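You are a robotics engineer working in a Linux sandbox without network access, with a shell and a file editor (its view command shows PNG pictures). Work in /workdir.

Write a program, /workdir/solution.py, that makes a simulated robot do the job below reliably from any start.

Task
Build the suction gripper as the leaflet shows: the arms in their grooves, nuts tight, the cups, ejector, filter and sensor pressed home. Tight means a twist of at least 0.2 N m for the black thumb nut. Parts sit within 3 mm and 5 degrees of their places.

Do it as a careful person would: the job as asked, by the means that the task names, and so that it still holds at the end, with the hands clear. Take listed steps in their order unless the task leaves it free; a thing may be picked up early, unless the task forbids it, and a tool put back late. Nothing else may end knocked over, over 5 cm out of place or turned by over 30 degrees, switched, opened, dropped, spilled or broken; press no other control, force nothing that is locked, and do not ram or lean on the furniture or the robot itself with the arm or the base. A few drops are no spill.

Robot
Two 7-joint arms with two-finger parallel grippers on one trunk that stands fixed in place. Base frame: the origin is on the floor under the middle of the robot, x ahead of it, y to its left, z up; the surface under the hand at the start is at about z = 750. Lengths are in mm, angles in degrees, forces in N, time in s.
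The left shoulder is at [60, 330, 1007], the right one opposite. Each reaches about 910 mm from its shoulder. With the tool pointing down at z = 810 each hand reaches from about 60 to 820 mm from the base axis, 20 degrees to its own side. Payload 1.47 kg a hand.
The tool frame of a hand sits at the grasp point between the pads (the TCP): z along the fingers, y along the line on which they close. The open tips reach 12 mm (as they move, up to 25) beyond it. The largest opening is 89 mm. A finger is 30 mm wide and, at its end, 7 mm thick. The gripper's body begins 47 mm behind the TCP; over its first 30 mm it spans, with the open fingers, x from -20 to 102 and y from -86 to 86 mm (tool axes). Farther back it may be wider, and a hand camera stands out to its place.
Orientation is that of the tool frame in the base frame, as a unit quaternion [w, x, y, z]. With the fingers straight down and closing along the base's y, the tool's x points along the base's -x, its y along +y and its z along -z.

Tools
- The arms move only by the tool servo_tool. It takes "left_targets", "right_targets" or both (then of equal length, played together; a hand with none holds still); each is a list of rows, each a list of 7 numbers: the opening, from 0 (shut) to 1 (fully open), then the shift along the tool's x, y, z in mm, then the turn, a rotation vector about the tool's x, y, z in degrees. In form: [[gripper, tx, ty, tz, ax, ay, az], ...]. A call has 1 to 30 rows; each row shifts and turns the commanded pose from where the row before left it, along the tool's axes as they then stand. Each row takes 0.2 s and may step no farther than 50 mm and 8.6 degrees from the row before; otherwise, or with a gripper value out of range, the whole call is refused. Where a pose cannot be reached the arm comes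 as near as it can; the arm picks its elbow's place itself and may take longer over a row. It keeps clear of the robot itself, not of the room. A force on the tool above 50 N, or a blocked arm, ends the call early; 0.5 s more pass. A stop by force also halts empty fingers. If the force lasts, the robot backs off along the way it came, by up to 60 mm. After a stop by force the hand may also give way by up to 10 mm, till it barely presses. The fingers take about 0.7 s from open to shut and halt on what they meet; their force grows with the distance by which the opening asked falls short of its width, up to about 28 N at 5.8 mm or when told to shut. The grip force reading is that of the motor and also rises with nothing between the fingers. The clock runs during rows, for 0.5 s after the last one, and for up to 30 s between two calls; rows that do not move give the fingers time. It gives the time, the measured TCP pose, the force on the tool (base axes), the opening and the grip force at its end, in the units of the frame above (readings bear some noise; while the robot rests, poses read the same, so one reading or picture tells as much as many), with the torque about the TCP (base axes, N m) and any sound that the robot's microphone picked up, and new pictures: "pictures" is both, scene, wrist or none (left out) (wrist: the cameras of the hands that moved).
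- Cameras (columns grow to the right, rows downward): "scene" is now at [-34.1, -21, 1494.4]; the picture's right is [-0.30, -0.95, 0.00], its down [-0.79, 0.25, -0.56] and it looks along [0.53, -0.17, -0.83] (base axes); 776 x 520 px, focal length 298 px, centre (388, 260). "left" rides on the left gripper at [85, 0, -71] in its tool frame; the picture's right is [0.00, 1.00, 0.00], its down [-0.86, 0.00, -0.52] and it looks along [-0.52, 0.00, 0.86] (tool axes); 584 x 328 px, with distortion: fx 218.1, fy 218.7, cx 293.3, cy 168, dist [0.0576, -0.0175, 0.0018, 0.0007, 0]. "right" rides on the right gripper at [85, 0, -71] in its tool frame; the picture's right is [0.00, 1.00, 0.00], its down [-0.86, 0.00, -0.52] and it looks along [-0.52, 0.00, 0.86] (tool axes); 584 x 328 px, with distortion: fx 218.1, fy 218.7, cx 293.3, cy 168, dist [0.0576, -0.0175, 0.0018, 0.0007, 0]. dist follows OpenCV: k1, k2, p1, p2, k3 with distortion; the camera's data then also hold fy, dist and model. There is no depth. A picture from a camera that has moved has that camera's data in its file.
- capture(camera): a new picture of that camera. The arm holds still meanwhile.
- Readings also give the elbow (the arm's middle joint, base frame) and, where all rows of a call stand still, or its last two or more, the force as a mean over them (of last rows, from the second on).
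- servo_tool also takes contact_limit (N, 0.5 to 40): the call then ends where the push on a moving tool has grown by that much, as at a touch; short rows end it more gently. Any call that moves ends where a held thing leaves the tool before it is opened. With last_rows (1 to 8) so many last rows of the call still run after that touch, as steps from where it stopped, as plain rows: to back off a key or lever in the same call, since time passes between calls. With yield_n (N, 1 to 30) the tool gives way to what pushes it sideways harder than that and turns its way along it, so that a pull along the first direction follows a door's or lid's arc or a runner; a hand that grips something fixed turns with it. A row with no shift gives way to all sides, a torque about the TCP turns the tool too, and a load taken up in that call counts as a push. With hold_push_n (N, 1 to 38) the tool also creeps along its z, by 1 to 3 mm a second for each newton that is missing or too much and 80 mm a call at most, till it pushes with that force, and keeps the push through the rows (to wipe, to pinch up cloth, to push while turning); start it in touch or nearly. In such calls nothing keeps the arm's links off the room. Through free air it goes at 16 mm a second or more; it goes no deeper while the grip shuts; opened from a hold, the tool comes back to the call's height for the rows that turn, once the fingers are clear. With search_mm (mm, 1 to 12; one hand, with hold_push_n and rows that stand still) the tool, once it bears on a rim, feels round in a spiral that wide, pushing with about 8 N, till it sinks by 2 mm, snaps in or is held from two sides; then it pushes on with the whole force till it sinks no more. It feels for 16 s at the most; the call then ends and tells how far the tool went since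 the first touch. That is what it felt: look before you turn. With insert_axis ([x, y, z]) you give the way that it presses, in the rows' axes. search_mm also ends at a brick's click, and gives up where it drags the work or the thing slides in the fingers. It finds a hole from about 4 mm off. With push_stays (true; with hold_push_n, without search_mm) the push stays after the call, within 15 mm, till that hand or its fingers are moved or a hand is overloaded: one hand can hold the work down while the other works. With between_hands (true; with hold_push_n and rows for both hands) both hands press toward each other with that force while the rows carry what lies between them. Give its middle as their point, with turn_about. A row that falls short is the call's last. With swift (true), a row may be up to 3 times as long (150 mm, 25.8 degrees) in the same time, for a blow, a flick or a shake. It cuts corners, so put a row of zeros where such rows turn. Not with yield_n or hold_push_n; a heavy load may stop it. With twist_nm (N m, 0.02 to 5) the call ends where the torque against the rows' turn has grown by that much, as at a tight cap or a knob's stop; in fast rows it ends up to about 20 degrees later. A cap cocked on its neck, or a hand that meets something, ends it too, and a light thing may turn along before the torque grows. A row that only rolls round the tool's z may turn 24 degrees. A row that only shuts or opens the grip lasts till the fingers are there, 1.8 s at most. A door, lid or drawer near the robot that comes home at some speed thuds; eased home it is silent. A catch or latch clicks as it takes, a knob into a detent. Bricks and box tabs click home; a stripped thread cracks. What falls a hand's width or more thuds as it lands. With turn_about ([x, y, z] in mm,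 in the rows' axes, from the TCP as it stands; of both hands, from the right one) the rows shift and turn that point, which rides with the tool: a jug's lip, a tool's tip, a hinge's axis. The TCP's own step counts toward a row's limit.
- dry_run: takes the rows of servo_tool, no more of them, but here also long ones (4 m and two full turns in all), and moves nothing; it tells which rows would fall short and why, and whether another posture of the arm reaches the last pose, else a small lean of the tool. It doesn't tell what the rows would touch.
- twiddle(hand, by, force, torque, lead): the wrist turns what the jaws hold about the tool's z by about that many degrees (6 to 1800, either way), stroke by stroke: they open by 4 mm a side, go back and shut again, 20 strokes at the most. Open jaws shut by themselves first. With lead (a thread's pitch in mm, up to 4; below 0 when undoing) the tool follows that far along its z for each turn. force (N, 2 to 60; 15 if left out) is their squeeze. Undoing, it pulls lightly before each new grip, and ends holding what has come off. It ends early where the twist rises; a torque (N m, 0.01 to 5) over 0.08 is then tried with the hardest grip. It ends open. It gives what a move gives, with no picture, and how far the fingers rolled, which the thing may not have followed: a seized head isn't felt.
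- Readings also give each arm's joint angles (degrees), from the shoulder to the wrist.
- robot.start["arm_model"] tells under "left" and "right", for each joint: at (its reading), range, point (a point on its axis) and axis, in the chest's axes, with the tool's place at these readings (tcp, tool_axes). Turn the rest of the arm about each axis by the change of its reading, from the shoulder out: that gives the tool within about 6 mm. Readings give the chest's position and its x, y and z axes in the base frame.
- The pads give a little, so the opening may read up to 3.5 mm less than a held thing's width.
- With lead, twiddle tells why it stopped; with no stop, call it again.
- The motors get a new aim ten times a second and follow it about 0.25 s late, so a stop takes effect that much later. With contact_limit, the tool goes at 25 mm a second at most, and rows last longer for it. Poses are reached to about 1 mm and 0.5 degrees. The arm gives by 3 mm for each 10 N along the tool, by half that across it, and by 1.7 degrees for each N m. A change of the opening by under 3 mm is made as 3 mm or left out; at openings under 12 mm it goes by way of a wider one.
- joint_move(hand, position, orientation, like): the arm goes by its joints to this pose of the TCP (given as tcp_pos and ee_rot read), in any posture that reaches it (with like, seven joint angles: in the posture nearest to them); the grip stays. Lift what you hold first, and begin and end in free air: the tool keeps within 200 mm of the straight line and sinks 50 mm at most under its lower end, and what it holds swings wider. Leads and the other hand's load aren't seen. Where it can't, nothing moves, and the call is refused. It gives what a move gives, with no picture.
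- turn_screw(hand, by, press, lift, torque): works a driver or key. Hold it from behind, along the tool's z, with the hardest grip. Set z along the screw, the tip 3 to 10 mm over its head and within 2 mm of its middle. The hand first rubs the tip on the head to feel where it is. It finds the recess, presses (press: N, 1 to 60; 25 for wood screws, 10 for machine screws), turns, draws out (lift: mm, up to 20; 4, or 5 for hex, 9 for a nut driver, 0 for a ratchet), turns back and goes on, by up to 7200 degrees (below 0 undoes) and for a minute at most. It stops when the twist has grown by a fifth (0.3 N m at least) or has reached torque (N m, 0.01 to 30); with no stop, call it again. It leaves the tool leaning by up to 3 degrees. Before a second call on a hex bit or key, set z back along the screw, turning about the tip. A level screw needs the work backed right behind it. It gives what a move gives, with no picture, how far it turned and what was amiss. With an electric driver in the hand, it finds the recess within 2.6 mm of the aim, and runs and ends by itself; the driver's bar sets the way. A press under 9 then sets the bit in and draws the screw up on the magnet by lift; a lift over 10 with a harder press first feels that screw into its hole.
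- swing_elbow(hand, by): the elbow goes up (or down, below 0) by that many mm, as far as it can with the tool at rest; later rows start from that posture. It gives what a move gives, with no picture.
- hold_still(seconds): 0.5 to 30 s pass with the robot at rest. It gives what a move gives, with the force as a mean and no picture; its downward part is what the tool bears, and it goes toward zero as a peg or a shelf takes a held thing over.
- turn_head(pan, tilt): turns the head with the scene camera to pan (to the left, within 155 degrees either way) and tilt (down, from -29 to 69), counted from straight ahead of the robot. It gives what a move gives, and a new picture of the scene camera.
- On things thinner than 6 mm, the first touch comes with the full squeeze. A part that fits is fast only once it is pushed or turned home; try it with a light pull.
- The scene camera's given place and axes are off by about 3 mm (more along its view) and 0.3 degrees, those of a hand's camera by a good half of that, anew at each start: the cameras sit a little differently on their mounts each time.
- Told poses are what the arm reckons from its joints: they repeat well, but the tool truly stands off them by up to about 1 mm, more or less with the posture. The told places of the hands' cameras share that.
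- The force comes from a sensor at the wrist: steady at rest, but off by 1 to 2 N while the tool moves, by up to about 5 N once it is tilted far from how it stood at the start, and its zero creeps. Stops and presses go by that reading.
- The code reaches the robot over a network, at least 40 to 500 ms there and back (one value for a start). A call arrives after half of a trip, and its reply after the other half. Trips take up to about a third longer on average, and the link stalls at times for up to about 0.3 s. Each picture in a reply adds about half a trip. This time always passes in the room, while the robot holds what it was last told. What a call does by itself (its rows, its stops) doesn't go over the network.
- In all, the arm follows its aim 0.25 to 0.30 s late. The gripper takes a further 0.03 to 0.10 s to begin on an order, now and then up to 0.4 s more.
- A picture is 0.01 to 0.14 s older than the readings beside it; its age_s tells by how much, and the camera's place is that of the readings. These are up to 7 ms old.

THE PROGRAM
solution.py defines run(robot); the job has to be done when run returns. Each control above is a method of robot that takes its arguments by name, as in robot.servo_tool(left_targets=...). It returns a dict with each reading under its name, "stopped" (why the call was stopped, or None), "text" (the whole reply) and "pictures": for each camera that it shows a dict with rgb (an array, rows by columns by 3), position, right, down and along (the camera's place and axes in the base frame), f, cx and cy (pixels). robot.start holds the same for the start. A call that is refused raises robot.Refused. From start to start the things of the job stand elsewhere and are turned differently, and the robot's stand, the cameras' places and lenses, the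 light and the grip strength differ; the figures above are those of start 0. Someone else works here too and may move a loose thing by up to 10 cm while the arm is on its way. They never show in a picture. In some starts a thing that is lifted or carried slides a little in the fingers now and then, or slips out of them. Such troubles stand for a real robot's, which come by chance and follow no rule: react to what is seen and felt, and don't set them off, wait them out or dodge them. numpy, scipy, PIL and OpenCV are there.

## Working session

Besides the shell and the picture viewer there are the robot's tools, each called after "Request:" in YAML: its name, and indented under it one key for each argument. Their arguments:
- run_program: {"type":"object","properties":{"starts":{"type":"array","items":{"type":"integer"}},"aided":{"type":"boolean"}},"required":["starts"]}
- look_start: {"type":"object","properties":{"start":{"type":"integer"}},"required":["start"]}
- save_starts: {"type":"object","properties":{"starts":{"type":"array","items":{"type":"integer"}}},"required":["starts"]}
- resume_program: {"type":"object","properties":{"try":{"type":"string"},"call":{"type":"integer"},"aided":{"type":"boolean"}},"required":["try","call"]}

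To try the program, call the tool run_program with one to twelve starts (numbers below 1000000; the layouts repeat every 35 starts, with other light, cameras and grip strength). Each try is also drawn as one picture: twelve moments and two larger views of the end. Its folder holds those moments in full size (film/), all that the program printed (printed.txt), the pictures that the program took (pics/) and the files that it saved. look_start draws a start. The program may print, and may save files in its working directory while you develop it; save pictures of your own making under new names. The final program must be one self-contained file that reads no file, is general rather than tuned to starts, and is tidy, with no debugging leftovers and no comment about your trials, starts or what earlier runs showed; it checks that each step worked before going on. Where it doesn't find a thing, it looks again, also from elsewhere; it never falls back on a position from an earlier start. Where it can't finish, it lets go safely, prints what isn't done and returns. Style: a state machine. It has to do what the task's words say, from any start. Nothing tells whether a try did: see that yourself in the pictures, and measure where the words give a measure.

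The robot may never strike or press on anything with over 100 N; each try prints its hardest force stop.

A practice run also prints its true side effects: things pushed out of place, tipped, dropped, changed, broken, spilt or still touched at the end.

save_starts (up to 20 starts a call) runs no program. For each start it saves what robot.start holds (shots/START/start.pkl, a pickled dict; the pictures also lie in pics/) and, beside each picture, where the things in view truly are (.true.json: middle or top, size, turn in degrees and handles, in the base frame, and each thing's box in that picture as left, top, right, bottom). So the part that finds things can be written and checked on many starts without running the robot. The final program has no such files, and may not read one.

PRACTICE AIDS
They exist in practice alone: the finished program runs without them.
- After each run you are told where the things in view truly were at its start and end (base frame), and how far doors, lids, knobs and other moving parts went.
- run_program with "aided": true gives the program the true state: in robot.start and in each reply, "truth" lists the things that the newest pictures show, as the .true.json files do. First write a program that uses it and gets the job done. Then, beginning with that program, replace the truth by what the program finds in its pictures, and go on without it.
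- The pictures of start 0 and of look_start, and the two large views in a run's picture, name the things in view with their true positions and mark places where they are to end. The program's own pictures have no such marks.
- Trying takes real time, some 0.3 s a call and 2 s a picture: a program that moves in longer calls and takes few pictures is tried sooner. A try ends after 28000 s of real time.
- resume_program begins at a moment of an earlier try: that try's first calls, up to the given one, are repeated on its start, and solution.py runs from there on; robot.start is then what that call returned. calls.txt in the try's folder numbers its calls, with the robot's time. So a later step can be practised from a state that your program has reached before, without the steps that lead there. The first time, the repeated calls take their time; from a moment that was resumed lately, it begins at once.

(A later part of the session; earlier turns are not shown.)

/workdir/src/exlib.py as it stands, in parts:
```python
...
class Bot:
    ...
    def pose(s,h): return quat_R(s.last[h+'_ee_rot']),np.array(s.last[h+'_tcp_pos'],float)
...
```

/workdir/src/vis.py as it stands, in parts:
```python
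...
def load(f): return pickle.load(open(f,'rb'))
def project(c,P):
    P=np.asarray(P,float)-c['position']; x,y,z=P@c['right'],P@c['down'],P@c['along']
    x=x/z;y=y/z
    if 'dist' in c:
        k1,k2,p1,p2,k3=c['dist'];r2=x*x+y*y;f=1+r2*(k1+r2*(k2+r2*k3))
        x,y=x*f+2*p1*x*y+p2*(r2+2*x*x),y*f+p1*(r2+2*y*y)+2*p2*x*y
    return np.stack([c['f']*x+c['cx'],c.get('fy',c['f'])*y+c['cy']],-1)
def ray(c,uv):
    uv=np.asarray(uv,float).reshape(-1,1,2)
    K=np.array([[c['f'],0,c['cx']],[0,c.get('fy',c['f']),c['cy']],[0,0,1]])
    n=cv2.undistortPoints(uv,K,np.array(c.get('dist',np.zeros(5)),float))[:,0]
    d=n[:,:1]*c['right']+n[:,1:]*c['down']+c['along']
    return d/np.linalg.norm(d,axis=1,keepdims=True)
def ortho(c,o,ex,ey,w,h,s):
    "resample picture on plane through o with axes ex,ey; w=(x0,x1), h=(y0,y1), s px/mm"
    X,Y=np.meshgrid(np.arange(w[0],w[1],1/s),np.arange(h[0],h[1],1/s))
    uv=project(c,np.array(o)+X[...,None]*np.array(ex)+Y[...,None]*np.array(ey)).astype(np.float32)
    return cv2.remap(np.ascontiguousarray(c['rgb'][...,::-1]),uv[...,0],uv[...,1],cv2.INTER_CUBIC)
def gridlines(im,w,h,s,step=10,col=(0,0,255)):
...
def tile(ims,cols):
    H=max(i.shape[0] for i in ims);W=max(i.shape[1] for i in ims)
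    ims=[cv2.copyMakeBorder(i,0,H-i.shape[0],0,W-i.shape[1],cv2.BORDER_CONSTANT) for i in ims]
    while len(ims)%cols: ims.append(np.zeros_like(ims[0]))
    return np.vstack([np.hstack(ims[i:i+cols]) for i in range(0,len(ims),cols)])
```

Request:
run_program:
  starts: [23,1,11,0]
  aided: true

```text
start 23: the program ran to its end; ended at 190 s after 99 calls; force stops 2, the hardest at 50 N; side effects: none; picture: runs/006_start23/film.png
truly, at the start (base frame, mm): long silver arm middle [639.0, 289.0, 780.0], turned -75.0 degrees; short black arm middle [652.0, 205.0, 786.0], turned 111.0 degrees; long silver arm middle [655.0, 126.0, 788.0], turned -90.0 degrees; black thumb nut middle [418.0, 65.0, 759.0], turned 110.0 degrees; blue bellows cup middle [594.0, -294.0, 774.0], turned -104.0 degrees; blue bellows cup middle [792.0, -116.0, 763.0], turned 86.0 degrees; black thumb nut middle [552.0, 179.0, 767.0], turned -163.0 degrees; orange flat cup middle [685.0, -325.0, 770.0], turned -32.0 degrees; orange flat cup middle [790.0, -347.0, 762.0], turned -159.0 degrees; black thumb nut middle [467.0, 172.0, 767.0], turned -105.0 degrees; blue bellows cup middle [826.0, -415.0, 766.0], turned -143.0 degrees; blue bellows cup middle [604.0, -374.0, 774.0], turned 128.0 degrees; red ejector middle [552.0, -33.0, 767.0], turned 120.0 degrees; white filter middle [470.0, -155.0, 769.0], turned 81.0 degrees; green vacuum sensor middle [425.0, -247.0, 762.0], turned -178.0 degrees; gripper body middle [640.0, -70.0, 805.0], turned -90.0 degrees
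truly, at the end (base frame, mm): long silver arm middle [639.0, 289.0, 780.0], turned -75.0 degrees; short black arm middle [652.0, 205.0, 786.0], turned 111.0 degrees; long silver arm middle [655.0, 126.0, 788.0], turned -90.0 degrees; black thumb nut middle [418.0, 65.0, 759.0], turned 110.0 degrees; blue bellows cup middle [594.0, -294.0, 774.0], turned -104.0 degrees; blue bellows cup middle [792.0, -116.0, 763.0], turned 86.0 degrees; black thumb nut middle [552.0, 179.0, 767.0], turned -163.0 degrees; orange flat cup middle [685.0, -325.0, 770.0], turned -32.0 degrees; orange flat cup middle [790.0, -347.0, 762.0], turned -159.0 degrees; black thumb nut middle [467.0, 172.0, 767.0], turned -105.0 degrees; blue bellows cup middle [826.0, -415.0, 766.0], turned -143.0 degrees; blue bellows cup middle [604.0, -374.0, 774.0], turned 128.0 degrees; red ejector middle [554.0, -32.0, 767.0], turned 29.0 degrees; white filter middle [472.0, -156.0, 769.0], turned -7.0 degrees; green vacuum sensor middle [425.0, -247.0, 762.0], turned -178.0 degrees; folded white t-shirt middle [627.0, 484.0, 779.0], turned -89.0 degrees
wall 9291.644676446915
stopped stopped in row 2 (right hand): the force on the tool passed its limit at 50 N (the readings are from after the stop); the commanded pose is now the measured one
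12 right go [ 758.77 -107.9   824.24] err [ 0.03 -0.1  11.66] [ 0.24  0.31 -0.01] F [0.8, -0.7, 0.4] w 88.9 t 31.3 dt 2.5
34 right go [566.76 -57.44 793.61] err [15.64  7.54 29.49] [ 2.45 -3.89  0.04] F [9.4, 5.7, 32.4] w 86.8 t 71.5 dt 2.5
36 right go [566.76 -57.44 873.61] err [-11.76  -5.36 -29.01] [-2.42  3.88  0.07] F [-0.2, -0.4, 0.3] w 88.9 t 73.0 dt 2.3
stopped stopped in row 2 (right hand): the force on the tool passed its limit at 50 N (the readings are from after the stop); the commanded pose is now the measured one
38 right go [559.07 -20.19 803.18] err [-0.57 -0.41 30.12] [-0.33 -0.13 -0.02] F [-0.4, -0.4, 2.1] w 89.3 t 79.8 dt 2.7
wall 9551.225688457489

start 1: the program ran to its end; ended at 90 s after 40 calls; force stops 0; side effects: none; picture: runs/006_start1/film.png
truly, at the start (base frame, mm): long silver arm middle [717.0, 237.0, 780.0], turned -87.0 degrees; short black arm middle [655.0, 138.0, 788.0], turned -90.0 degrees; long silver arm middle [655.0, 76.0, 788.0], turned -90.0 degrees; black thumb nut middle [464.0, 27.0, 767.0], turned -28.0 degrees; blue bellows cup middle [769.0, -157.0, 774.0], turned 167.0 degrees; blue bellows cup middle [696.0, -305.0, 774.0], turned -36.0 degrees; black thumb nut middle [487.0, -37.0, 767.0], turned 2.0 degrees; orange flat cup middle [577.0, -505.0, 762.0], turned -2.0 degrees; orange flat cup middle [790.0, -469.0, 762.0], turned -166.0 degrees; black thumb nut middle [530.0, -187.0, 767.0], turned -154.0 degrees; blue bellows cup middle [717.0, -479.0, 774.0], turned -71.0 degrees; blue bellows cup middle [654.0, -366.0, 774.0], turned -3.0 degrees; red ejector middle [578.0, -311.0, 767.0], turned 65.0 degrees; white filter middle [423.0, -264.0, 761.0], turned 49.0 degrees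; green vacuum sensor middle [502.0, -256.0, 770.0], turned -7.0 degrees; white antistatic t-shirt middle [598.0, -621.0, 793.0], its own corners (two of the hem, then the upper outer ends) [[473.0, -627.0, 759.0], [618.0, -604.0, 752.0], [501.0, -726.0, 753.0], [516.0, -558.0, 751.0]], the middle of its top edge [725.0, -649.0, 763.0], 13% lying open
truly, at the end (base frame, mm): long silver arm middle [717.0, 237.0, 780.0], turned -87.0 degrees; short black arm middle [655.0, 138.0, 788.0], turned -90.0 degrees; long silver arm middle [655.0, 76.0, 788.0], turned -90.0 degrees; black thumb nut middle [464.0, 27.0, 767.0], turned -28.0 degrees; blue bellows cup middle [769.0, -157.0, 774.0], turned 167.0 degrees; blue bellows cup middle [696.0, -305.0, 774.0], turned -36.0 degrees; black thumb nut middle [487.0, -37.0, 767.0], turned 2.0 degrees; orange flat cup middle [577.0, -504.0, 762.0], turned -2.0 degrees; orange flat cup middle [790.0, -469.0, 762.0], turned -166.0 degrees; black thumb nut middle [530.0, -187.0, 767.0], turned -154.0 degrees; blue bellows cup middle [717.0, -479.0, 774.0], turned -71.0 degrees; blue bellows cup middle [654.0, -366.0, 774.0], turned -3.0 degrees; red ejector middle [581.0, -312.0, 767.0], turned -21.0 degrees; white filter middle [423.0, -264.0, 761.0], turned 49.0 degrees; green vacuum sensor middle [503.0, -254.0, 770.0], turned 84.0 degrees; folded white t-shirt middle [627.0, 434.0, 779.0], turned -89.0 degrees
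wall 9299.8126745224
4 right go [ 543.94 -493.81  775.33] err [3.46 3.71 7.87] [ 1.03 -1.17  0.3 ] F [2.3, 2.4, 14.7] w 90.0 t 12.2 dt 9.8
6 right go [ 543.94 -493.81  855.33] err [-2.84 -2.29 -7.83] [-0.82  1.03 -0.44] F [0.4, 0.0, -0.5] w 88.8 t 14.0 dt 19.7
wall 9706.5786755085

start 11: the program ran to its end; ended at 104 s after 52 calls; force stops 0; side effects: none; picture: runs/006_start11/film.png
truly, at the start (base frame, mm): long silver arm middle [635.0, 273.0, 773.0], turned -87.0 degrees; short black arm middle [620.0, 136.0, 788.0], turned -80.0 degrees; long silver arm middle [767.0, 3.0, 780.0], turned 11.0 degrees; black thumb nut middle [433.0, 32.0, 763.0], turned 5.0 degrees; blue bellows cup middle [781.0, -145.0, 766.0], turned -19.0 degrees; blue bellows cup middle [540.0, -208.0, 774.0], turned -63.0 degrees; black thumb nut middle [428.0, -148.0, 759.0], turned -140.0 degrees; orange flat cup middle [689.0, -377.0, 770.0], turned 21.0 degrees; orange flat cup middle [779.0, -465.0, 762.0], turned -138.0 degrees; black thumb nut middle [428.0, -60.0, 759.0], turned 96.0 degrees; blue bellows cup middle [605.0, -365.0, 774.0], turned -88.0 degrees; blue bellows cup middle [604.0, -463.0, 774.0], turned -5.0 degrees; red ejector middle [759.0, -220.0, 767.0], turned -83.0 degrees; white filter middle [484.0, -417.0, 769.0], turned 47.0 degrees; green vacuum sensor middle [477.0, -344.0, 770.0], turned 38.0 degrees; gripper body middle [640.0, -120.0, 805.0], turned -90.0 degrees
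truly, at the end (base frame, mm): long silver arm middle [635.0, 273.0, 773.0], turned -87.0 degrees; short black arm middle [620.0, 136.0, 788.0], turned -80.0 degrees; long silver arm middle [767.0, 3.0, 780.0], turned 11.0 degrees; black thumb nut middle [433.0, 32.0, 763.0], turned 5.0 degrees; blue bellows cup middle [781.0, -145.0, 766.0], turned -19.0 degrees; blue bellows cup middle [540.0, -208.0, 774.0], turned -63.0 degrees; black thumb nut middle [428.0, -148.0, 759.0], turned -140.0 degrees; orange flat cup middle [689.0, -377.0, 770.0], turned 21.0 degrees; orange flat cup middle [779.0, -465.0, 762.0], turned -138.0 degrees; black thumb nut middle [428.0, -60.0, 759.0], turned 96.0 degrees; blue bellows cup middle [605.0, -365.0, 774.0], turned -88.0 degrees; blue bellows cup middle [604.0, -463.0, 774.0], turned -5.0 degrees; red ejector middle [759.0, -220.0, 767.0], turned -83.0 degrees; white filter middle [484.0, -417.0, 769.0], turned 47.0 degrees; green vacuum sensor middle [477.0, -344.0, 770.0], turned 38.0 degrees; folded white t-shirt middle [627.0, 434.0, 779.0], turned -89.0 degrees
wall 9291.541289329529
wall 9422.449333906174

start 0: the program ran to its end; ended at 118 s after 62 calls; force stops 0; side effects: none; picture: runs/006_start0/film.png
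truly, at the start (base frame, mm): long silver arm middle [655.0, 150.0, 788.0], turned -90.0 degrees; short black arm middle [766.0, 86.0, 780.0], turned 106.0 degrees; long silver arm middle [707.0, -22.0, 768.0], turned 93.0 degrees; black thumb nut middle [298.0, 57.0, 759.0], turned 112.0 degrees; blue bellows cup middle [742.0, -78.0, 774.0], turned -160.0 degrees; blue bellows cup middle [752.0, -263.0, 774.0], turned 45.0 degrees; black thumb nut middle [480.0, 168.0, 767.0], turned -130.0 degrees; orange flat cup middle [572.0, -503.0, 770.0], turned -60.0 degrees; orange flat cup middle [655.0, -432.0, 770.0], turned -90.0 degrees; black thumb nut middle [432.0, -156.0, 759.0], turned -110.0 degrees; blue bellows cup middle [654.0, -508.0, 774.0], turned -69.0 degrees; blue bellows cup middle [790.0, -476.0, 766.0], turned -146.0 degrees; red ejector middle [589.0, -384.0, 767.0], turned -77.0 degrees; white filter middle [479.0, -318.0, 769.0], turned 124.0 degrees; green vacuum sensor middle [508.0, -411.0, 770.0], turned 55.0 degrees; gripper body middle [640.0, -170.0, 805.0], turned -90.0 degrees
truly, at the end (base frame, mm): long silver arm middle [655.0, 150.0, 788.0], turned -90.0 degrees; short black arm middle [766.0, 86.0, 780.0], turned 106.0 degrees; long silver arm middle [707.0, -22.0, 768.0], turned 93.0 degrees; black thumb nut middle [298.0, 57.0, 759.0], turned 112.0 degrees; blue bellows cup middle [742.0, -78.0, 774.0], turned -160.0 degrees; blue bellows cup middle [752.0, -263.0, 774.0], turned 45.0 degrees; black thumb nut middle [480.0, 168.0, 767.0], turned -130.0 degrees; orange flat cup middle [572.0, -503.0, 770.0], turned -60.0 degrees; orange flat cup middle [655.0, -432.0, 770.0], turned -90.0 degrees; black thumb nut middle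 [432.0, -156.0, 759.0], turned -110.0 degrees; blue bellows cup middle [654.0, -508.0, 774.0], turned -69.0 degrees; blue bellows cup middle [790.0, -476.0, 766.0], turned -146.0 degrees; red ejector middle [589.0, -384.0, 767.0], turned -77.0 degrees; white filter middle [479.0, -318.0, 769.0], turned 124.0 degrees; green vacuum sensor middle [508.0, -411.0, 770.0], turned 55.0 degrees; folded white t-shirt middle [627.0, 384.0, 779.0], turned -89.0 degrees
wall 9291.587649583817
12 right go [672.9  -19.29 829.24] err [ 3.1  -0.41  5.06] [-0.24 -0.51 -0.13] F [4.0, 0.4, 6.1] w 89.2 t 30.7 dt 2.1
14 right go [672.9  -19.29 909.24] err [-2.4  -0.21 -5.24] [0.14 0.17 0.32] F [0.3, 0.2, 0.3] w 88.8 t 32.0 dt 2.3
17 right go [ 538.93 -491.83  783.33] err [1.57 3.13 2.37] [ 0.65 -0.37  0.4 ] F [0.5, 2.4, 8.5] w 89.7 t 41.2 dt 1.9
refused it found no way there; nothing moved
wall 9456.33276438713
```

```bash
cd /workdir; ls -d runs/*; ls runs/00[6-9]*/*.pkl | xargs -n1 basename | tr '\n' ' '
```

```text
runs/002_start1
runs/004_start8
runs/005_start8
runs/006_start0
runs/006_start1
runs/006_start11
runs/006_start23
black_nut_0_1.pkl black_nut_0_2.pkl black_nut_0_3.pkl black_nut_0_4.pkl black_nut_0_5.pkl long_arm_90_0.pkl long_arm_90_1.pkl long_arm_90_2.pkl orange_cup_0_0.pkl orange_cup_0_1.pkl orange_cup_0_2.pkl orange_cup_0_3.pkl orange_cup_0_4.pkl orange_cup_0_5.pkl blue_cup_0_0.pkl blue_cup_0_1.pkl blue_cup_0_2.pkl orange_cup_67_0.pkl orange_cup_67_1.pkl orange_cup_67_2.pkl orange_cup_67_3.pkl orange_cup_67_4.pkl orange_cup_67_5.pkl black_nut_90_0.pkl black_nut_90_1.pkl black_nut_90_2.pkl black_nut_90_3.pkl black_nut_90_4.pkl black_nut_90_5.pkl short_arm_0_0.pkl short_arm_0_1.pkl short_arm_0_2.pkl short_arm_0_3.pkl short_arm_0_4.pkl short_arm_0_5.pkl blue_cup_180_0.pkl blue_cup_180_1.pkl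 blue_cup_85_0.pkl blue_cup_85_1.pkl blue_cup_85_2.pkl green_sensor_90_0.pkl green_sensor_90_1.pkl green_sensor_90_2.pkl green_sensor_90_3.pkl green_sensor_90_4.pkl green_sensor_90_5.pkl red_ejector_90_0.pkl red_ejector_90_1.pkl red_ejector_90_2.pkl red_ejector_90_3.pkl red_ejector_90_4.pkl red_ejector_90_5.pkl white_filter_90_0.pkl white_filter_90_1.pkl white_filter_90_2.pkl white_filter_90_3.pkl white_filter_90_4.pkl white_filter_90_5.pkl 
```

```bash
cd /workdir
cat > tmp/t.py <<'E'
exec(open('src/vis.py').read())
import glob
ims=[]
for n in ['blue_cup_85_0','blue_cup_85_2','blue_cup_180_1','blue_cup_0_1','orange_cup_67_1','orange_cup_67_2','orange_cup_67_3','orange_cup_0_4','black_nut_90_0','black_nut_90_1','black_nut_90_3','black_nut_0_4','red_ejector_90_0','red_ejector_90_3','red_ejector_90_4','red_ejector_90_5','white_filter_90_0','white_filter_90_2','white_filter_90_3','white_filter_90_4','green_sensor_90_0','green_sensor_90_1','green_sensor_90_3','green_sensor_90_4']:
    c=load(glob.glob(f'runs/006*/{n}.pkl')[0]);im=cv2.resize(c['rgb'][168-50:168+50,293-50:293+50,::-1][::-1,::-1],None,fx=3.2,fy=3.2,interpolation=cv2.INTER_CUBIC);cv2.putText(im,n,(3,14),0,.5,(0,0,255),1);ims.append(im)
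cv2.imwrite('tmp/g.png',tile(ims,6))
E
rm tmp/g.png; python3 tmp/t.py
```

```text
(no output)
```

View /workdir/tmp/g.png

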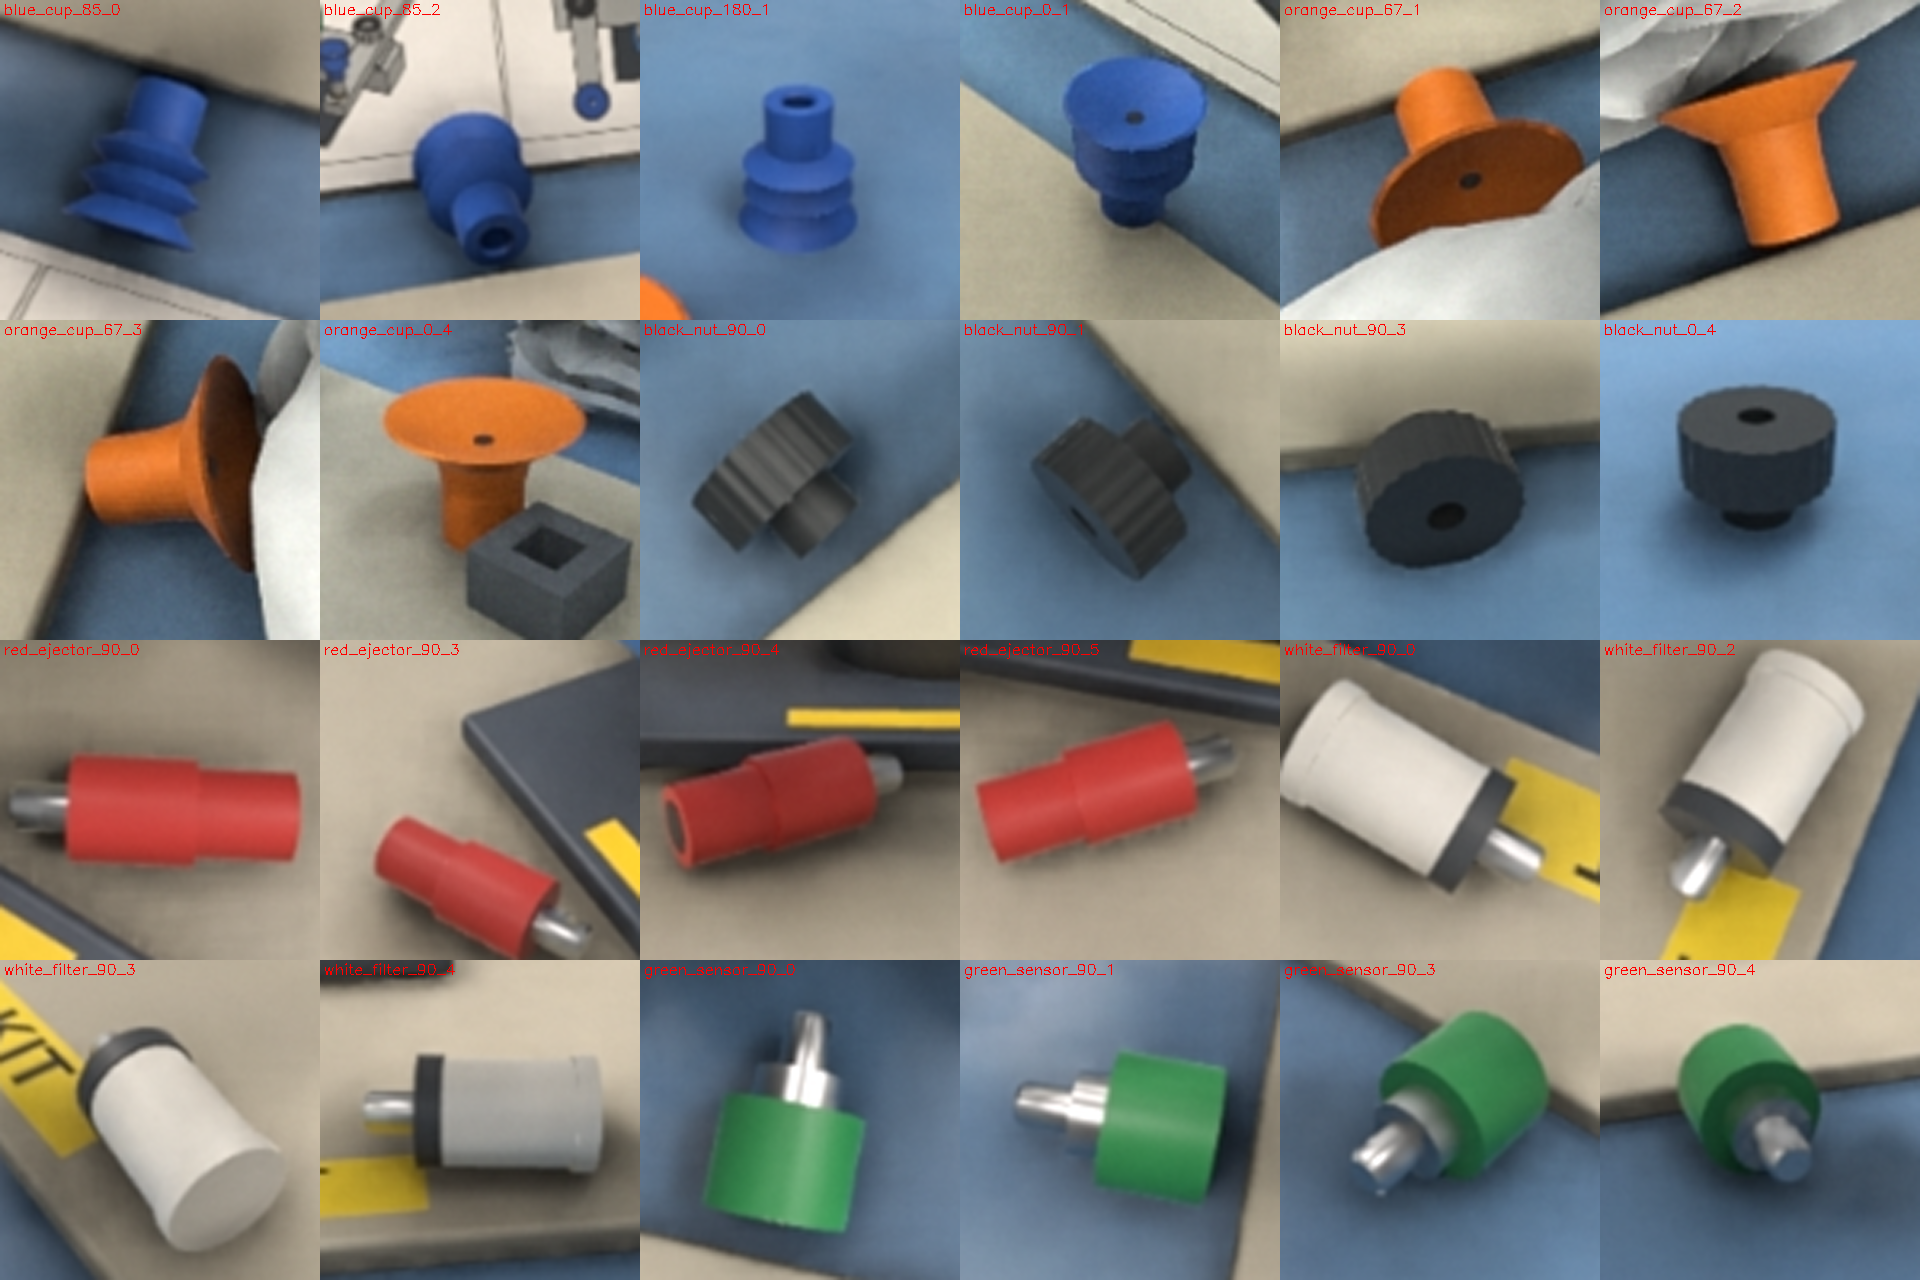

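```bash
cd /workdir; cat > src/a_geom.py <<'E'
"""Builds the suction gripper of the leaflet with two arms, from pictures and touch."""
import itertools

import cv2
import numpy as np
from scipy.spatial.transform import Rotation

cv2.setNumThreads(1)

# ---------------------------------------------------------------- geometry

X, Y, Z = np.eye(3)
HANDS = ('left', 'right')


def vec(*values):
    return np.array(values, float)


def norm(v):
    return np.sqrt((np.asarray(v) ** 2).sum(-1))


def unit(v):
    return v / np.maximum(norm(v), 1e-9)[..., None]


def angle(a, b):
    return np.degrees(np.arccos(np.clip((unit(a) * unit(b)).sum(-1), -1, 1)))


def turn(rotvec):
    """Rotation matrix of a rotation vector in degrees."""
    return Rotation.from_rotvec(np.radians(rotvec)).as_matrix()


def turn_of(matrix):
    return Rotation.from_matrix(matrix).as_rotvec(degrees=True)


def turn_between(a, b):
    axis = np.cross(a, b)
    if norm(axis) < 1e-6:
        axis = np.cross(a, X if abs(a[0]) < 0.7 else Y)
    return turn(unit(axis) * angle(a, b))


def heading(degrees):
    a = np.radians(degrees)
    return np.stack([np.cos(a), np.sin(a), np.zeros_like(a)], -1)


def bearing(v):
    return np.degrees(np.arctan2(v[..., 1], v[..., 0]))


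class Pose:
    """A rigid placement; pose @ pose chains, pose(points) carries points."""

    def __init__(self, rot=None, pos=(0, 0, 0)):
        self.rot = np.eye(3) if rot is None else np.array(rot, float)
        self.pos = np.array(pos, float)

    def __matmul__(self, other):
        return Pose(self.rot @ other.rot, self(other.pos))

    def __call__(self, points):
        return np.asarray(points) @ self.rot.T + self.pos

    def inverse(self):
        return Pose(self.rot.T, -self.pos @ self.rot)

    def shifted(self, by):
        return Pose(self.rot, self.pos + by)

    def turned(self, rot, about):
        return Pose(rot @ self.rot, about + rot @ (self.pos - about))

    @property
    def axis(self):
        return self.rot[:, 2]


class Solid:
    """Boxes (x0, x1, y0, y1, z0, z1, material) and upright cones (x, y, z0, z1, r0, r1, material)."""

    def __init__(self, boxes=(), cones=(), spacing=2.5):
        self.boxes = np.array(boxes, float).reshape(-1, 7)
        self.cones = np.array(cones, float).reshape(-1, 7)
        self.material = np.r_[self.boxes[:, 6], self.cones[:, 6]].astype(np.uint8)
        x, y, z0, z1, r0, r1 = self.cones[:, :6].T
        r = np.maximum(r0, r1)
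        self.bounds = np.r_[self.boxes[:, :6], np.c_[x - r, x + r, y - r, y + r, z0, z1]].reshape(-1, 3, 2)
        self.corners = np.stack([self.bounds[:, (0, 1, 2), pick]
                                 for pick in itertools.product((0, 1), repeat=3)], 1)
        low, high = self.bounds[..., 0].min(0), self.bounds[..., 1].max(0)
        self.middle, self.radius = (low + high) / 2, norm(high - low) / 2
        self.spacing = spacing
        self._rims = None
        self._skin = {}

    def _steps(self, length, spacing=None):
        count = max(1, int(length / (spacing or self.spacing) + 0.37))
        return (np.arange(count) + 0.5) / count

    def _sharp_edges(self):
        points, tangents, owners = [], [], []
        for i, bounds in enumerate(self.bounds[:len(self.boxes)]):
            for a in range(3):
                b, c = (a + 1) % 3, (a + 2) % 3
                length = bounds[a, 1] - bounds[a, 0]
                if length < 1:
                    continue
                for j, k in itertools.product((0, 1), repeat=2):
                    line = np.zeros((len(self._steps(length)), 3))
                    line[:, a] = bounds[a, 0] + length * self._steps(length)
                    line[:, b], line[:, c] = bounds[b, j], bounds[c, k]
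                    points.append(line)
                    tangents.append(np.tile(np.eye(3)[a], (len(line), 1)))
                    owners.append(np.full(len(line), i))
        for i, (x, y, z0, z1, r0, r1, _) in enumerate(self.cones):
            for z, r in ((z1, r1), (z0, r0))[:1 if z1 - z0 < 0.5 else 2]:
                out = heading(360 * self._steps(max(2 * np.pi * r, 12 * self.spacing)))
                points.append(vec(x, y, z) + r * out)
                tangents.append(np.cross(Z, out))
                owners.append(np.full(len(out), i + len(self.boxes)))
        flanks = [(i, s) for i, c in enumerate(self.cones) if c[3] - c[2] > 1 for s in self._steps(c[3] - c[2])]
        return np.vstack(points), np.vstack(tangents), np.concatenate(owners), np.array(flanks).reshape(-1, 2)

    def edges(self, eye):
        """Points, tangents and pieces of all edges and of the cones' outlines as seen from eye."""
        if self._rims is None:
            self._rims = self._sharp_edges()
        points, tangents, owners, flanks = self._rims
        index, share = flanks[:, 0].astype(int), flanks[:, 1]
        x, y, z0, z1, r0, r1 = self.cones[index, :6].T
        slope = (r1 - r0) / (z1 - z0)
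        to_eye = np.c_[eye[0] - x, eye[1] - y]
        cosine = (r0 + slope * (eye[2] - z0)) / np.maximum(norm(to_eye), 1e-6)
        half = np.degrees(np.arccos(np.clip(cosine, -1, 1)))
        points, tangents, owners = [points], [tangents], [owners]
        for side in (-1, 1):
            out = heading(bearing(to_eye) + side * half)
            points.append(np.c_[x, y, z0 + share * (z1 - z0)] + out * (r0 + share * (r1 - r0))[:, None])
            tangents.append(unit(Z + out * slope[:, None]))
            owners.append(index + len(self.boxes))
        return np.vstack(points), np.vstack(tangents), np.concatenate(owners)

    def skin(self, spacing):
        """Points spread over all faces."""
        if spacing not in self._skin:
            points = []
            for bounds in self.bounds[:len(self.boxes)]:
                lines = [np.linspace(lo, hi, int(np.ceil((hi - lo) / spacing)) + 1) for lo, hi in bounds]
                for a in range(3):
                    face = [bounds[b] if b == a else lines[b] for b in range(3)]
                    points.append(np.stack(np.meshgrid(*face), -1).reshape(-1, 3))
            for x, y, z0, z1, r0, r1, _ in self.cones:
                count = int(np.ceil(np.hypot(z1 - z0, r1 - r0) / spacing)) + 1
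                rings = list(zip(np.linspace(z0, z1, count), np.linspace(r0, r1, count)))
                rings += [(z, r) for z, rim in ((z0, r0), (z1, r1)) for r in np.arange(0, rim, spacing)]
                points += [vec(x, y, z) + r * heading(360 * self._steps(2 * np.pi * r, spacing)) for z, r in rings]
            self._skin[spacing] = np.unique(np.vstack(points).round(2), axis=0)
        return self._skin[spacing]

    def hit(self, eye, rays, pieces=None):
        """Distance along each ray to each piece, as pieces by rays; inf where it misses."""
        pieces = np.arange(len(self.material)) if pieces is None else np.asarray(pieces)
        count = len(self.boxes)
        eye = eye.astype(np.float32)
        dx, dy, dz = steps = np.ascontiguousarray(rays.T, np.float32) + np.float32(1e-9)
        found = []
        with np.errstate(all='ignore'):
            bounds = self.bounds[pieces[pieces < count]].astype(np.float32)
            if len(bounds):
                near, far = np.float32(0), np.float32(np.inf)
                for a in range(3):
                    t0, t1 = (bounds[:, a, :1] - eye[a]) / steps[a], (bounds[:, a, 1:] - eye[a]) / steps[a]
                    near, far = np.maximum(near, np.minimum(t0, t1)), np.minimum(far, np.maximum(t0, t1))
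                found.append(np.where(near <= far, near, np.inf))
            cones = self.cones[pieces[pieces >= count] - count].astype(np.float32)
            if len(cones):
                x, y, z0, z1, r0, r1 = cones.T[:6, :, None]
                ox, oy, slope = eye[0] - x, eye[1] - y, (r1 - r0) / (z1 - z0)
                ro = r0 + slope * (eye[2] - z0)
                a = dx * dx + dy * dy - slope * slope * dz * dz
                b = ox * dx + oy * dy - slope * ro * dz
                t = (-b - np.sqrt(b * b - a * (ox * ox + oy * oy - ro * ro))) / a
                z = eye[2] + t * dz
                flank = np.where((z >= z0) & (z <= z1) & (t > 0), t, np.inf)
                above = eye[2] > z1
                t = (np.where(above, z1, z0) - eye[2]) / dz
                on_cap = ((ox + t * dx) ** 2 + (oy + t * dy) ** 2 <= np.where(above, r1, r0) ** 2) & (t > 0)
                found.append(np.where(on_cap, np.minimum(t, flank), flank))
        return np.vstack(found)

    def cast(self, pose, eye, rays):
        """Distance and material where rays from eye meet the solid at pose."""
        t = self.hit((eye - pose.pos) @ pose.rot, rays @ pose.rot)
        first = t.argmin(0)
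        return t[first, np.arange(len(first))], self.material[first]


def lathe(profile, x=0.0, y=0.0):
    """Cones of a turned shape from rows (z0, z1, r0, r1, material)."""
    return [(x, y, *row) for row in profile]
E
cat > tmp/mats.py <<'E'
NAMES='UNKNOWN TABLE BOARD SILVER STEEL BRASS BLACK PLATE BLOCK BLUE ORANGE RED GREEN WHITE YELLOW FINGER PAPER HOLE GREY'.split()
for i,n in enumerate(NAMES): globals()[n]=i
COLOUR=np.array([(128,128,128),(85,130,175),(185,178,158),(185,187,188),(150,150,150),(190,150,55),(50,50,52),(80,85,98),(85,135,190),(40,75,175),(235,110,30),(200,50,45),(50,140,65),(225,222,212),(235,200,60),(30,30,30),(225,222,212),(25,25,25),(70,72,75)],float)
E
cat > tmp/dimfit.py <<'E'
# offline: fit dimensions + hand-eye + poses by edges
exec(open('src/a_geom.py').read());exec(open('tmp/mats.py').read());exec(open('src/vis.py').read())
np.set_printoptions(precision=2,suppress=True,linewidth=170)
class V:
    def __init__(s,f):
        s.c=c=load(f);s.name=f;s.im=cv2.GaussianBlur(c['rgb'].astype(np.float32),(0,0),0.6)
        U,_,Vt=np.linalg.svd(np.stack([c['right'],c['down'],c['along']],1));s.told=Pose(U@Vt,c['position']);s.key=(f.rsplit('/',1)[0],c['cam'])
    def proj(s,cam,P):
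        return project(dict(s.c,position=cam.pos,right=cam.rot[:,0],down=cam.rot[:,1],along=cam.rot[:,2]),P)
    def rays(s,cam,uv): return ray(dict(s.c,right=cam.rot[:,0],down=cam.rot[:,1],along=cam.rot[:,2]),uv)
def delta(d): return Pose(turn(d[3:]),d[:3])
def match(v,cam,solid,pose,L,bg):
    eye=cam.pos;P,T,own=solid.edges(pose.inverse()(eye));W=pose(P)
    uv=v.proj(cam,W);t=unit(v.proj(cam,W+0.1*T@pose.rot.T)-uv);n=np.c_[t[:,1],-t[:,0]]
    d=norm(W-eye);ok=(uv>5).all(1)&(uv<[578,322]).all(1)&((W-eye)@cam.axis>20)
    uv[~ok]=100
    (ta,ma),(tb,mb)=[solid.cast(pose,eye,v.rays(cam,uv+s*n)) for s in(.7,-.7)]
    t0,_=solid.cast(pose,eye,unit(W-eye))
    ma=np.where(np.isfinite(ta),ma,bg);mb=np.where(np.isfinite(tb),mb,bg)
    with np.errstate(all='ignore'): ok&=(t0>d-.3-2*(own>=len(solid.boxes)))&((ma!=mb)|(np.abs(ta-tb)>4))
    fing=v.rays(cam,uv)@cam.rot;fx,fy=fing[:,0]/fing[:,2],fing[:,1]/fing[:,2]
    ok&=~((fy>.13)&(np.abs(fx)>.27)&(np.abs(fx)<.45+(fy-.13)*1.1))
    S=np.arange(-L-.5,L+.6,.5);q=(uv[:,None]+S[None,:,None]*n[:,None]).astype(np.float32)
    pr=cv2.remap(v.im,q[...,0],q[...,1],cv2.INTER_CUBIC);g=pr[:,2:]-pr[:,:-2];S=S[1:-1]
    w=COLOUR[ma]-COLOUR[mb];pol=(norm(w)>70)&(ma!=STEEL)&(mb!=STEEL)&(ma!=UNKNOWN)&(mb!=UNKNOWN)
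    e=np.where(pol[:,None],(g*unit(w)[:,None]).sum(-1),norm(g))
    k=np.clip((e*np.exp(-.5*(S/L)**2)).argmax(1),1,len(S)-2);i=np.arange(len(k))
    a,b,c=e[i,k-1],e[i,k],e[i,k+1];ok&=(b>=a-1)&(b>=c-1)&(b>7)
    off=S[k]+.5*np.clip(.5*(a-c)/np.minimum(a-2*b+c,-1e-6),-1,1)
    return ok,uv+off[:,None]*n,n,np.minimum(b/30,1),uv
def fit(objs,dims,free,he=None,Ls=(8,6,5,4,3,3,2,2,2),show=None,zoom=3,cols=4,half=None,hesig=(1.5,.2)):
    "objs: list of dict(make,pose,views,sig(6),bg)"
    views=list({id(v):v for o in objs for v in o['views']}.values());keys=sorted({v.key for v in views})
    x={('he',k):np.zeros(6) if not he or k not in he else he[k].copy() for k in keys};sig={('he',k):np.repeat(hesig,3) for k in keys};x0={k:v.copy() for k,v in x.items()}
    for v in views: x['v',id(v)]=np.zeros(6);sig['v',id(v)]=np.repeat([.3,.03],3)
    for i,o in enumerate(objs): x['o',i]=np.zeros(6);sig['o',i]=np.array(o['sig'],float)
    x['d']=np.zeros(len(free));sig['d']=np.full(len(free),3.)
    ks=list(x);sl={};n=0
    for k in ks: sl[k]=slice(n,n+len(x[k]));n+=len(x[k])
    X_=np.concatenate([x[k] for k in ks]);X0=X_.copy();SIG=np.concatenate([sig[k] for k in ks])
    cam=lambda X_,v:v.told@delta(X_[sl['he',v.key]]+X_[sl['v',id(v)]])
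    pos=lambda X_,i:Pose(turn(X_[sl['o',i]][3:])@objs[i]['pose'].rot,objs[i]['pose'].pos+X_[sl['o',i]][:3])
    dm=lambda X_:dict(dims,**{k:dims[k]+d for k,d in zip(free,X_[sl['d']])})
    for it,L in enumerate(Ls):
        A=np.diag(1/SIG**2);B=-(X_-X0)/SIG**2;out=[];rs=[]
        for i,o in enumerate(objs):
            sol=o['make'](dm(X_));sols={}
            for j in range(sl['d'].start,sl['d'].stop):
                Xj=X_.copy();Xj[j]+=1e-3;sols[j]=o['make'](dm(Xj))
            for v in o['views']:
                ok,tg,nn,w,uv=match(v,cam(X_,v),sol,pos(X_,i),L,o.get('bg',UNKNOWN));out.append((v,uv[ok],tg[ok]))
                def res(X_,s):
                    c=cam(X_,v);p=pos(X_,i);P=s.edges(p.inverse()(c.pos))[0]
                    return ((v.proj(c,p(P[ok]))-tg[ok])*nn[ok]).sum(1) if len(P)==len(ok) else r
                r=None;r=res(X_,sol);J=np.zeros((len(r),n))
                for k in (('he',v.key),('v',id(v)),('o',i),'d'):
                    if k=='d' and it<2: continue
                    for j in range(sl[k].start,sl[k].stop):
                        Xj=X_.copy();Xj[j]+=1e-3;J[:,j]=(res(Xj,sols.get(j,sol))-r)/1e-3
                W=w[ok]/(1+(r/(.2*L))**2)/.7**2;A+=J.T@(J*W[:,None]);B-=J.T@(W*r);rs.append(np.abs(r))
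        X_+=np.linalg.solve(A,B)
    sd=np.sqrt(np.diag(np.linalg.inv(A)))
    print('median res',np.median(np.concatenate(rs)));print({k:(round(float(dm(X_)[k]),2),round(float(s),2)) for k,s in zip(free,sd[sl['d']])})
    for k in keys: print('he',k,X_[sl['he',k]])
    for i in range(len(objs)): print('obj',i,pos(X_,i).pos,pos(X_,i).axis,X_[sl['o',i]][3:])
    if show:
        ims=[]
        for v,uv,tg in out:
            if len(uv)<3: continue
            lo=np.maximum(uv.min(0)-8,0).astype(int);hi=(uv.max(0)+8).astype(int)
            im=cv2.resize(np.ascontiguousarray(v.c['rgb'][lo[1]:hi[1],lo[0]:hi[0],::-1]),None,fx=zoom,fy=zoom,interpolation=cv2.INTER_CUBIC)
            for a in uv: cv2.circle(im,tuple(np.round(((a-lo+.5)*zoom-.5)*4).astype(int)),4,(0,255,255),-1,cv2.LINE_AA,2)
            ims.append(im)
        cv2.imwrite(show,tile(ims[:half],cols))
    return dm(X_),{k:X_[sl['he',k]] for k in keys},[pos(X_,i) for i in range(len(objs))]
E
cat > tmp/t.py <<'E'
exec(open('tmp/dimfit.py').read())
import glob
def body(d):
    g=type('D',(),d)
    B=[(-g.px,g.px,-g.py,g.py,0,g.pz,PLATE),(-g.bx,g.bx,-g.by,g.by,g.b0,g.b1,SILVER),(g.l0,g.l1,-g.ly,g.ly,g.pz,g.pz+.2,YELLOW)]
    B+=[(-g.kx,-g.bx,g.k0,g.k1,g.kz0,g.kz1,BLOCK),(g.bx,g.kx,g.k0,g.k1,g.kz0,g.kz1,BLOCK)]
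    C=[(0,0,g.pz,g.c1,g.cr,g.cr,BLACK),(0,0,g.c1,g.b0,g.fr,g.fr,SILVER)]
    for y in(-g.sy,0,g.sy):
        C+=[(0,y,g.b1,g.sz,g.sr,g.sr,STEEL)]
        B+=[(-g.rx,g.rx,y-g.r1,y-g.r0,g.b1,g.rz,SILVER),(-g.rx,g.rx,y+g.r0,y+g.r1,g.b1,g.rz,SILVER)]
    for x,y,z,zt in((0,-g.qy,g.b1,g.qz),(-g.ox,g.oy,g.kz1,g.oz),(g.ox,g.oy,g.kz1,g.oz)):
        C+=[(x,y,z,zt,g.qr,g.qr,BRASS),(x,y,zt,zt+.05,g.hr,g.hr,HOLE)]
    return Solid(B,C,3)
d=dict(px=65,py=85,pz=8,bx=19,by=130,b0=42,b1=67,l0=-58,l1=-46,ly=38,kx=40,k0=41,k1=69,kz0=42,kz1=66,c1=30,cr=28,fr=36,sy=110,sz=94,sr=2.6,rx=19,r0=11,r1=15,rz=72,qy=55,qz=77,ox=28,oy=55,oz=77,qr=7.5,hr=4)
vs=[V(f) for f in sorted(glob.glob('data/r5/body*.pkl'))]
o=[dict(make=body,pose=Pose(None,(640,-120,758)),views=vs,sig=(3,3,.01,.1,.1,.3),bg=BOARD)]
d,he,p=fit(o,d,[k for k in d if k not in('c1','cr')],show='tmp/g.png',zoom=2,cols=2,half=4,Ls=(5,5,5,4,4,3,3,2,2,2))
E
rm tmp/g.png; time python3 tmp/t.py
```

```text
median res 0.19671775509242634
{'px': (64.43, 0.09), 'py': (89.41, 0.13), 'pz': (9.85, 0.12), 'bx': (19.21, 0.04), 'by': (134.13, 0.19), 'b0': (38.67, 0.13), 'b1': (64.78, 0.13), 'l0': (-60.08, 0.09), 'l1': (-51.78, 0.08), 'ly': (40.13, 0.09), 'kx': (41.66, 0.08), 'k0': (41.27, 0.08), 'k1': (70.55, 0.13), 'kz0': (41.32, 0.18), 'kz1': (64.52, 0.15), 'fr': (38.01, 0.06), 'sy': (111.94, 0.15), 'sz': (90.83, 0.18), 'sr': (2.77, 0.03), 'rx': (19.13, 0.06), 'r0': (12.05, 0.04), 'r1': (16.02, 0.05), 'rz': (69.93, 0.14), 'qy': (55.99, 0.1), 'qz': (75.19, 0.16), 'ox': (25.99, 0.05), 'oy': (55.96, 0.09), 'oz': (75.19, 0.15), 'qr': (7.91, 0.03), 'hr': (4.17, 0.04)}
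he ('data/r5', 'right') [-0.06 -0.88 -3.09 -0.09 -0.04 -0.11]
obj 0 [ 641.29 -120.74  758.  ] [-0.  0.  1.] [-0.15 -0.19 -0.02]
real	0m5.739s
user	0m7.924s
sys	0m0.308s
```

View /workdir/tmp/g.png

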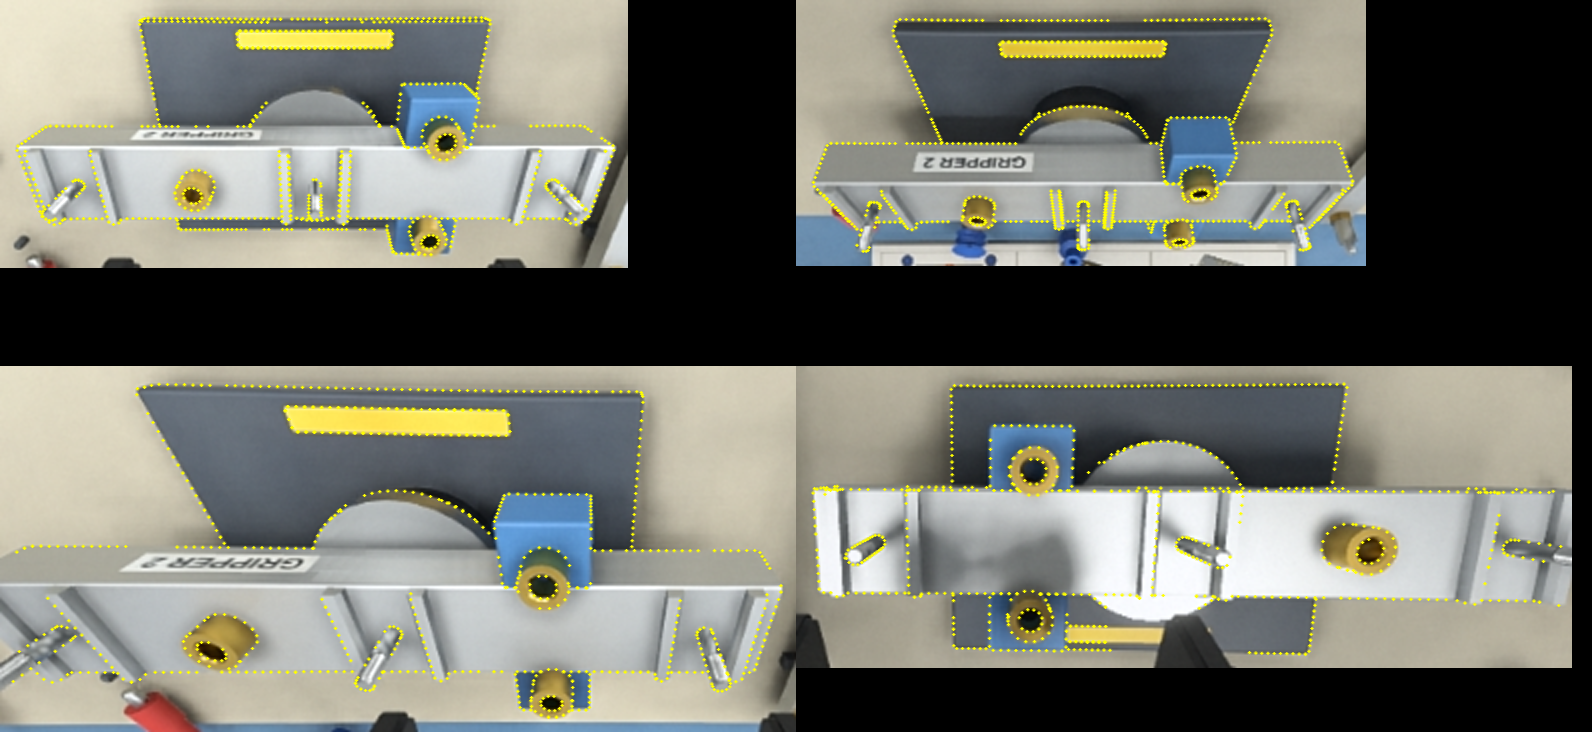

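```bash
cd /workdir; cat > tmp/t2.py <<'E'
src=open('tmp/t.py').read()
exec(src[:src.index('d=dict(px')])
d={'px': 64.8, 'py': 89.8, 'pz': 10, 'bx': 19.21, 'by': 134.8, 'b0': 38.67, 'b1': 64.78, 'l0': -60.08, 'l1': -51.78, 'ly': 40.13, 'kx': 41.66, 'k0': 41.27, 'k1': 70.55, 'kz0': 41.32, 'kz1': 64.52, 'fr': 38.01, 'sy': 111.94, 'sz': 93, 'sr': 2.77, 'rx': 19.13, 'r0': 12.05, 'r1': 16.02, 'rz': 69.93, 'qy': 55.99, 'qz': 75.19, 'ox': 25.99, 'oy': 55.96, 'oz': 75.19, 'qr': 7.91, 'hr': 4.17,'c1':30,'cr':28}
vs=[V(f) for f in sorted(glob.glob('data/r5/body*.pkl'))]
o=[dict(make=body,pose=Pose(None,(641,-120.7,758)),views=vs,sig=(3,3,3,.1,.1,.3),bg=BOARD)]
d,he,p=fit(o,d,[k for k in d if k not in('c1','cr','pz')],Ls=(4,3,3,3,2,2,2),he={('data/r5','right'):np.array([0,-.9,-3,0,0,0.])},hesig=(3,.2))
pickle.dump((d,he,p[0].pos),open('tmp/bodyfit.pkl','wb'))
ims=[]
def cc(k):
    v=V(f'data/r5/body{k}.pkl');cam=v.told@delta(he[v.key]);return dict(v.c,position=cam.pos-(p[0].pos-[640,-120,758]),right=cam.rot[:,0],down=cam.rot[:,1],along=cam.rot[:,2])
def o(k,org,ex,ey,W,H,s=6,st=10):
    im=gridlines(ortho(cc(k),org,ex,ey,W,H,s),W,H,s,st);cv2.putText(im,f'{k} {org}',(30,30),0,.6,(255,0,0),2);ims.append(im)
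o(2,(640,-120,758),(0,1,0),(1,0,0),(-420,420),(-220,180),2.2,10)
o(13,(640,-120,758),(0,1,0),(0,0,-1),(-140,140),(-110,10),6.6,10)
cv2.imwrite('tmp/g.png',tile(ims,1)[:880+792])
E
rm tmp/g.png; time python3 tmp/t2.py
```

```text
median res 0.19505974510380725
{'px': (64.45, 0.09), 'py': (89.53, 0.13), 'bx': (19.24, 0.04), 'by': (134.4, 0.19), 'b0': (38.73, 0.1), 'b1': (64.83, 0.1), 'l0': (-60.14, 0.09), 'l1': (-51.84, 0.08), 'ly': (40.15, 0.08), 'kx': (41.69, 0.08), 'k0': (41.32, 0.08), 'k1': (70.61, 0.13), 'kz0': (41.38, 0.16), 'kz1': (64.59, 0.12), 'fr': (38.03, 0.06), 'sy': (112.02, 0.16), 'sz': (91.06, 0.16), 'sr': (2.77, 0.03), 'rx': (19.14, 0.06), 'r0': (12.06, 0.04), 'r1': (16.05, 0.05), 'rz': (69.99, 0.12), 'qy': (56.03, 0.1), 'qz': (75.26, 0.15), 'ox': (26.01, 0.05), 'oy': (56.01, 0.09), 'oz': (75.27, 0.13), 'qr': (7.92, 0.03), 'hr': (4.17, 0.04)}
he ('data/r5', 'right') [ 0.03  0.27 -5.2  -0.12 -0.05 -0.09]
obj 0 [ 640.84 -120.87  760.22] [-0.  0.  1.] [-0.14 -0.2  -0.04]
real	0m5.769s
user	0m6.720s
sys	0m0.364s
```

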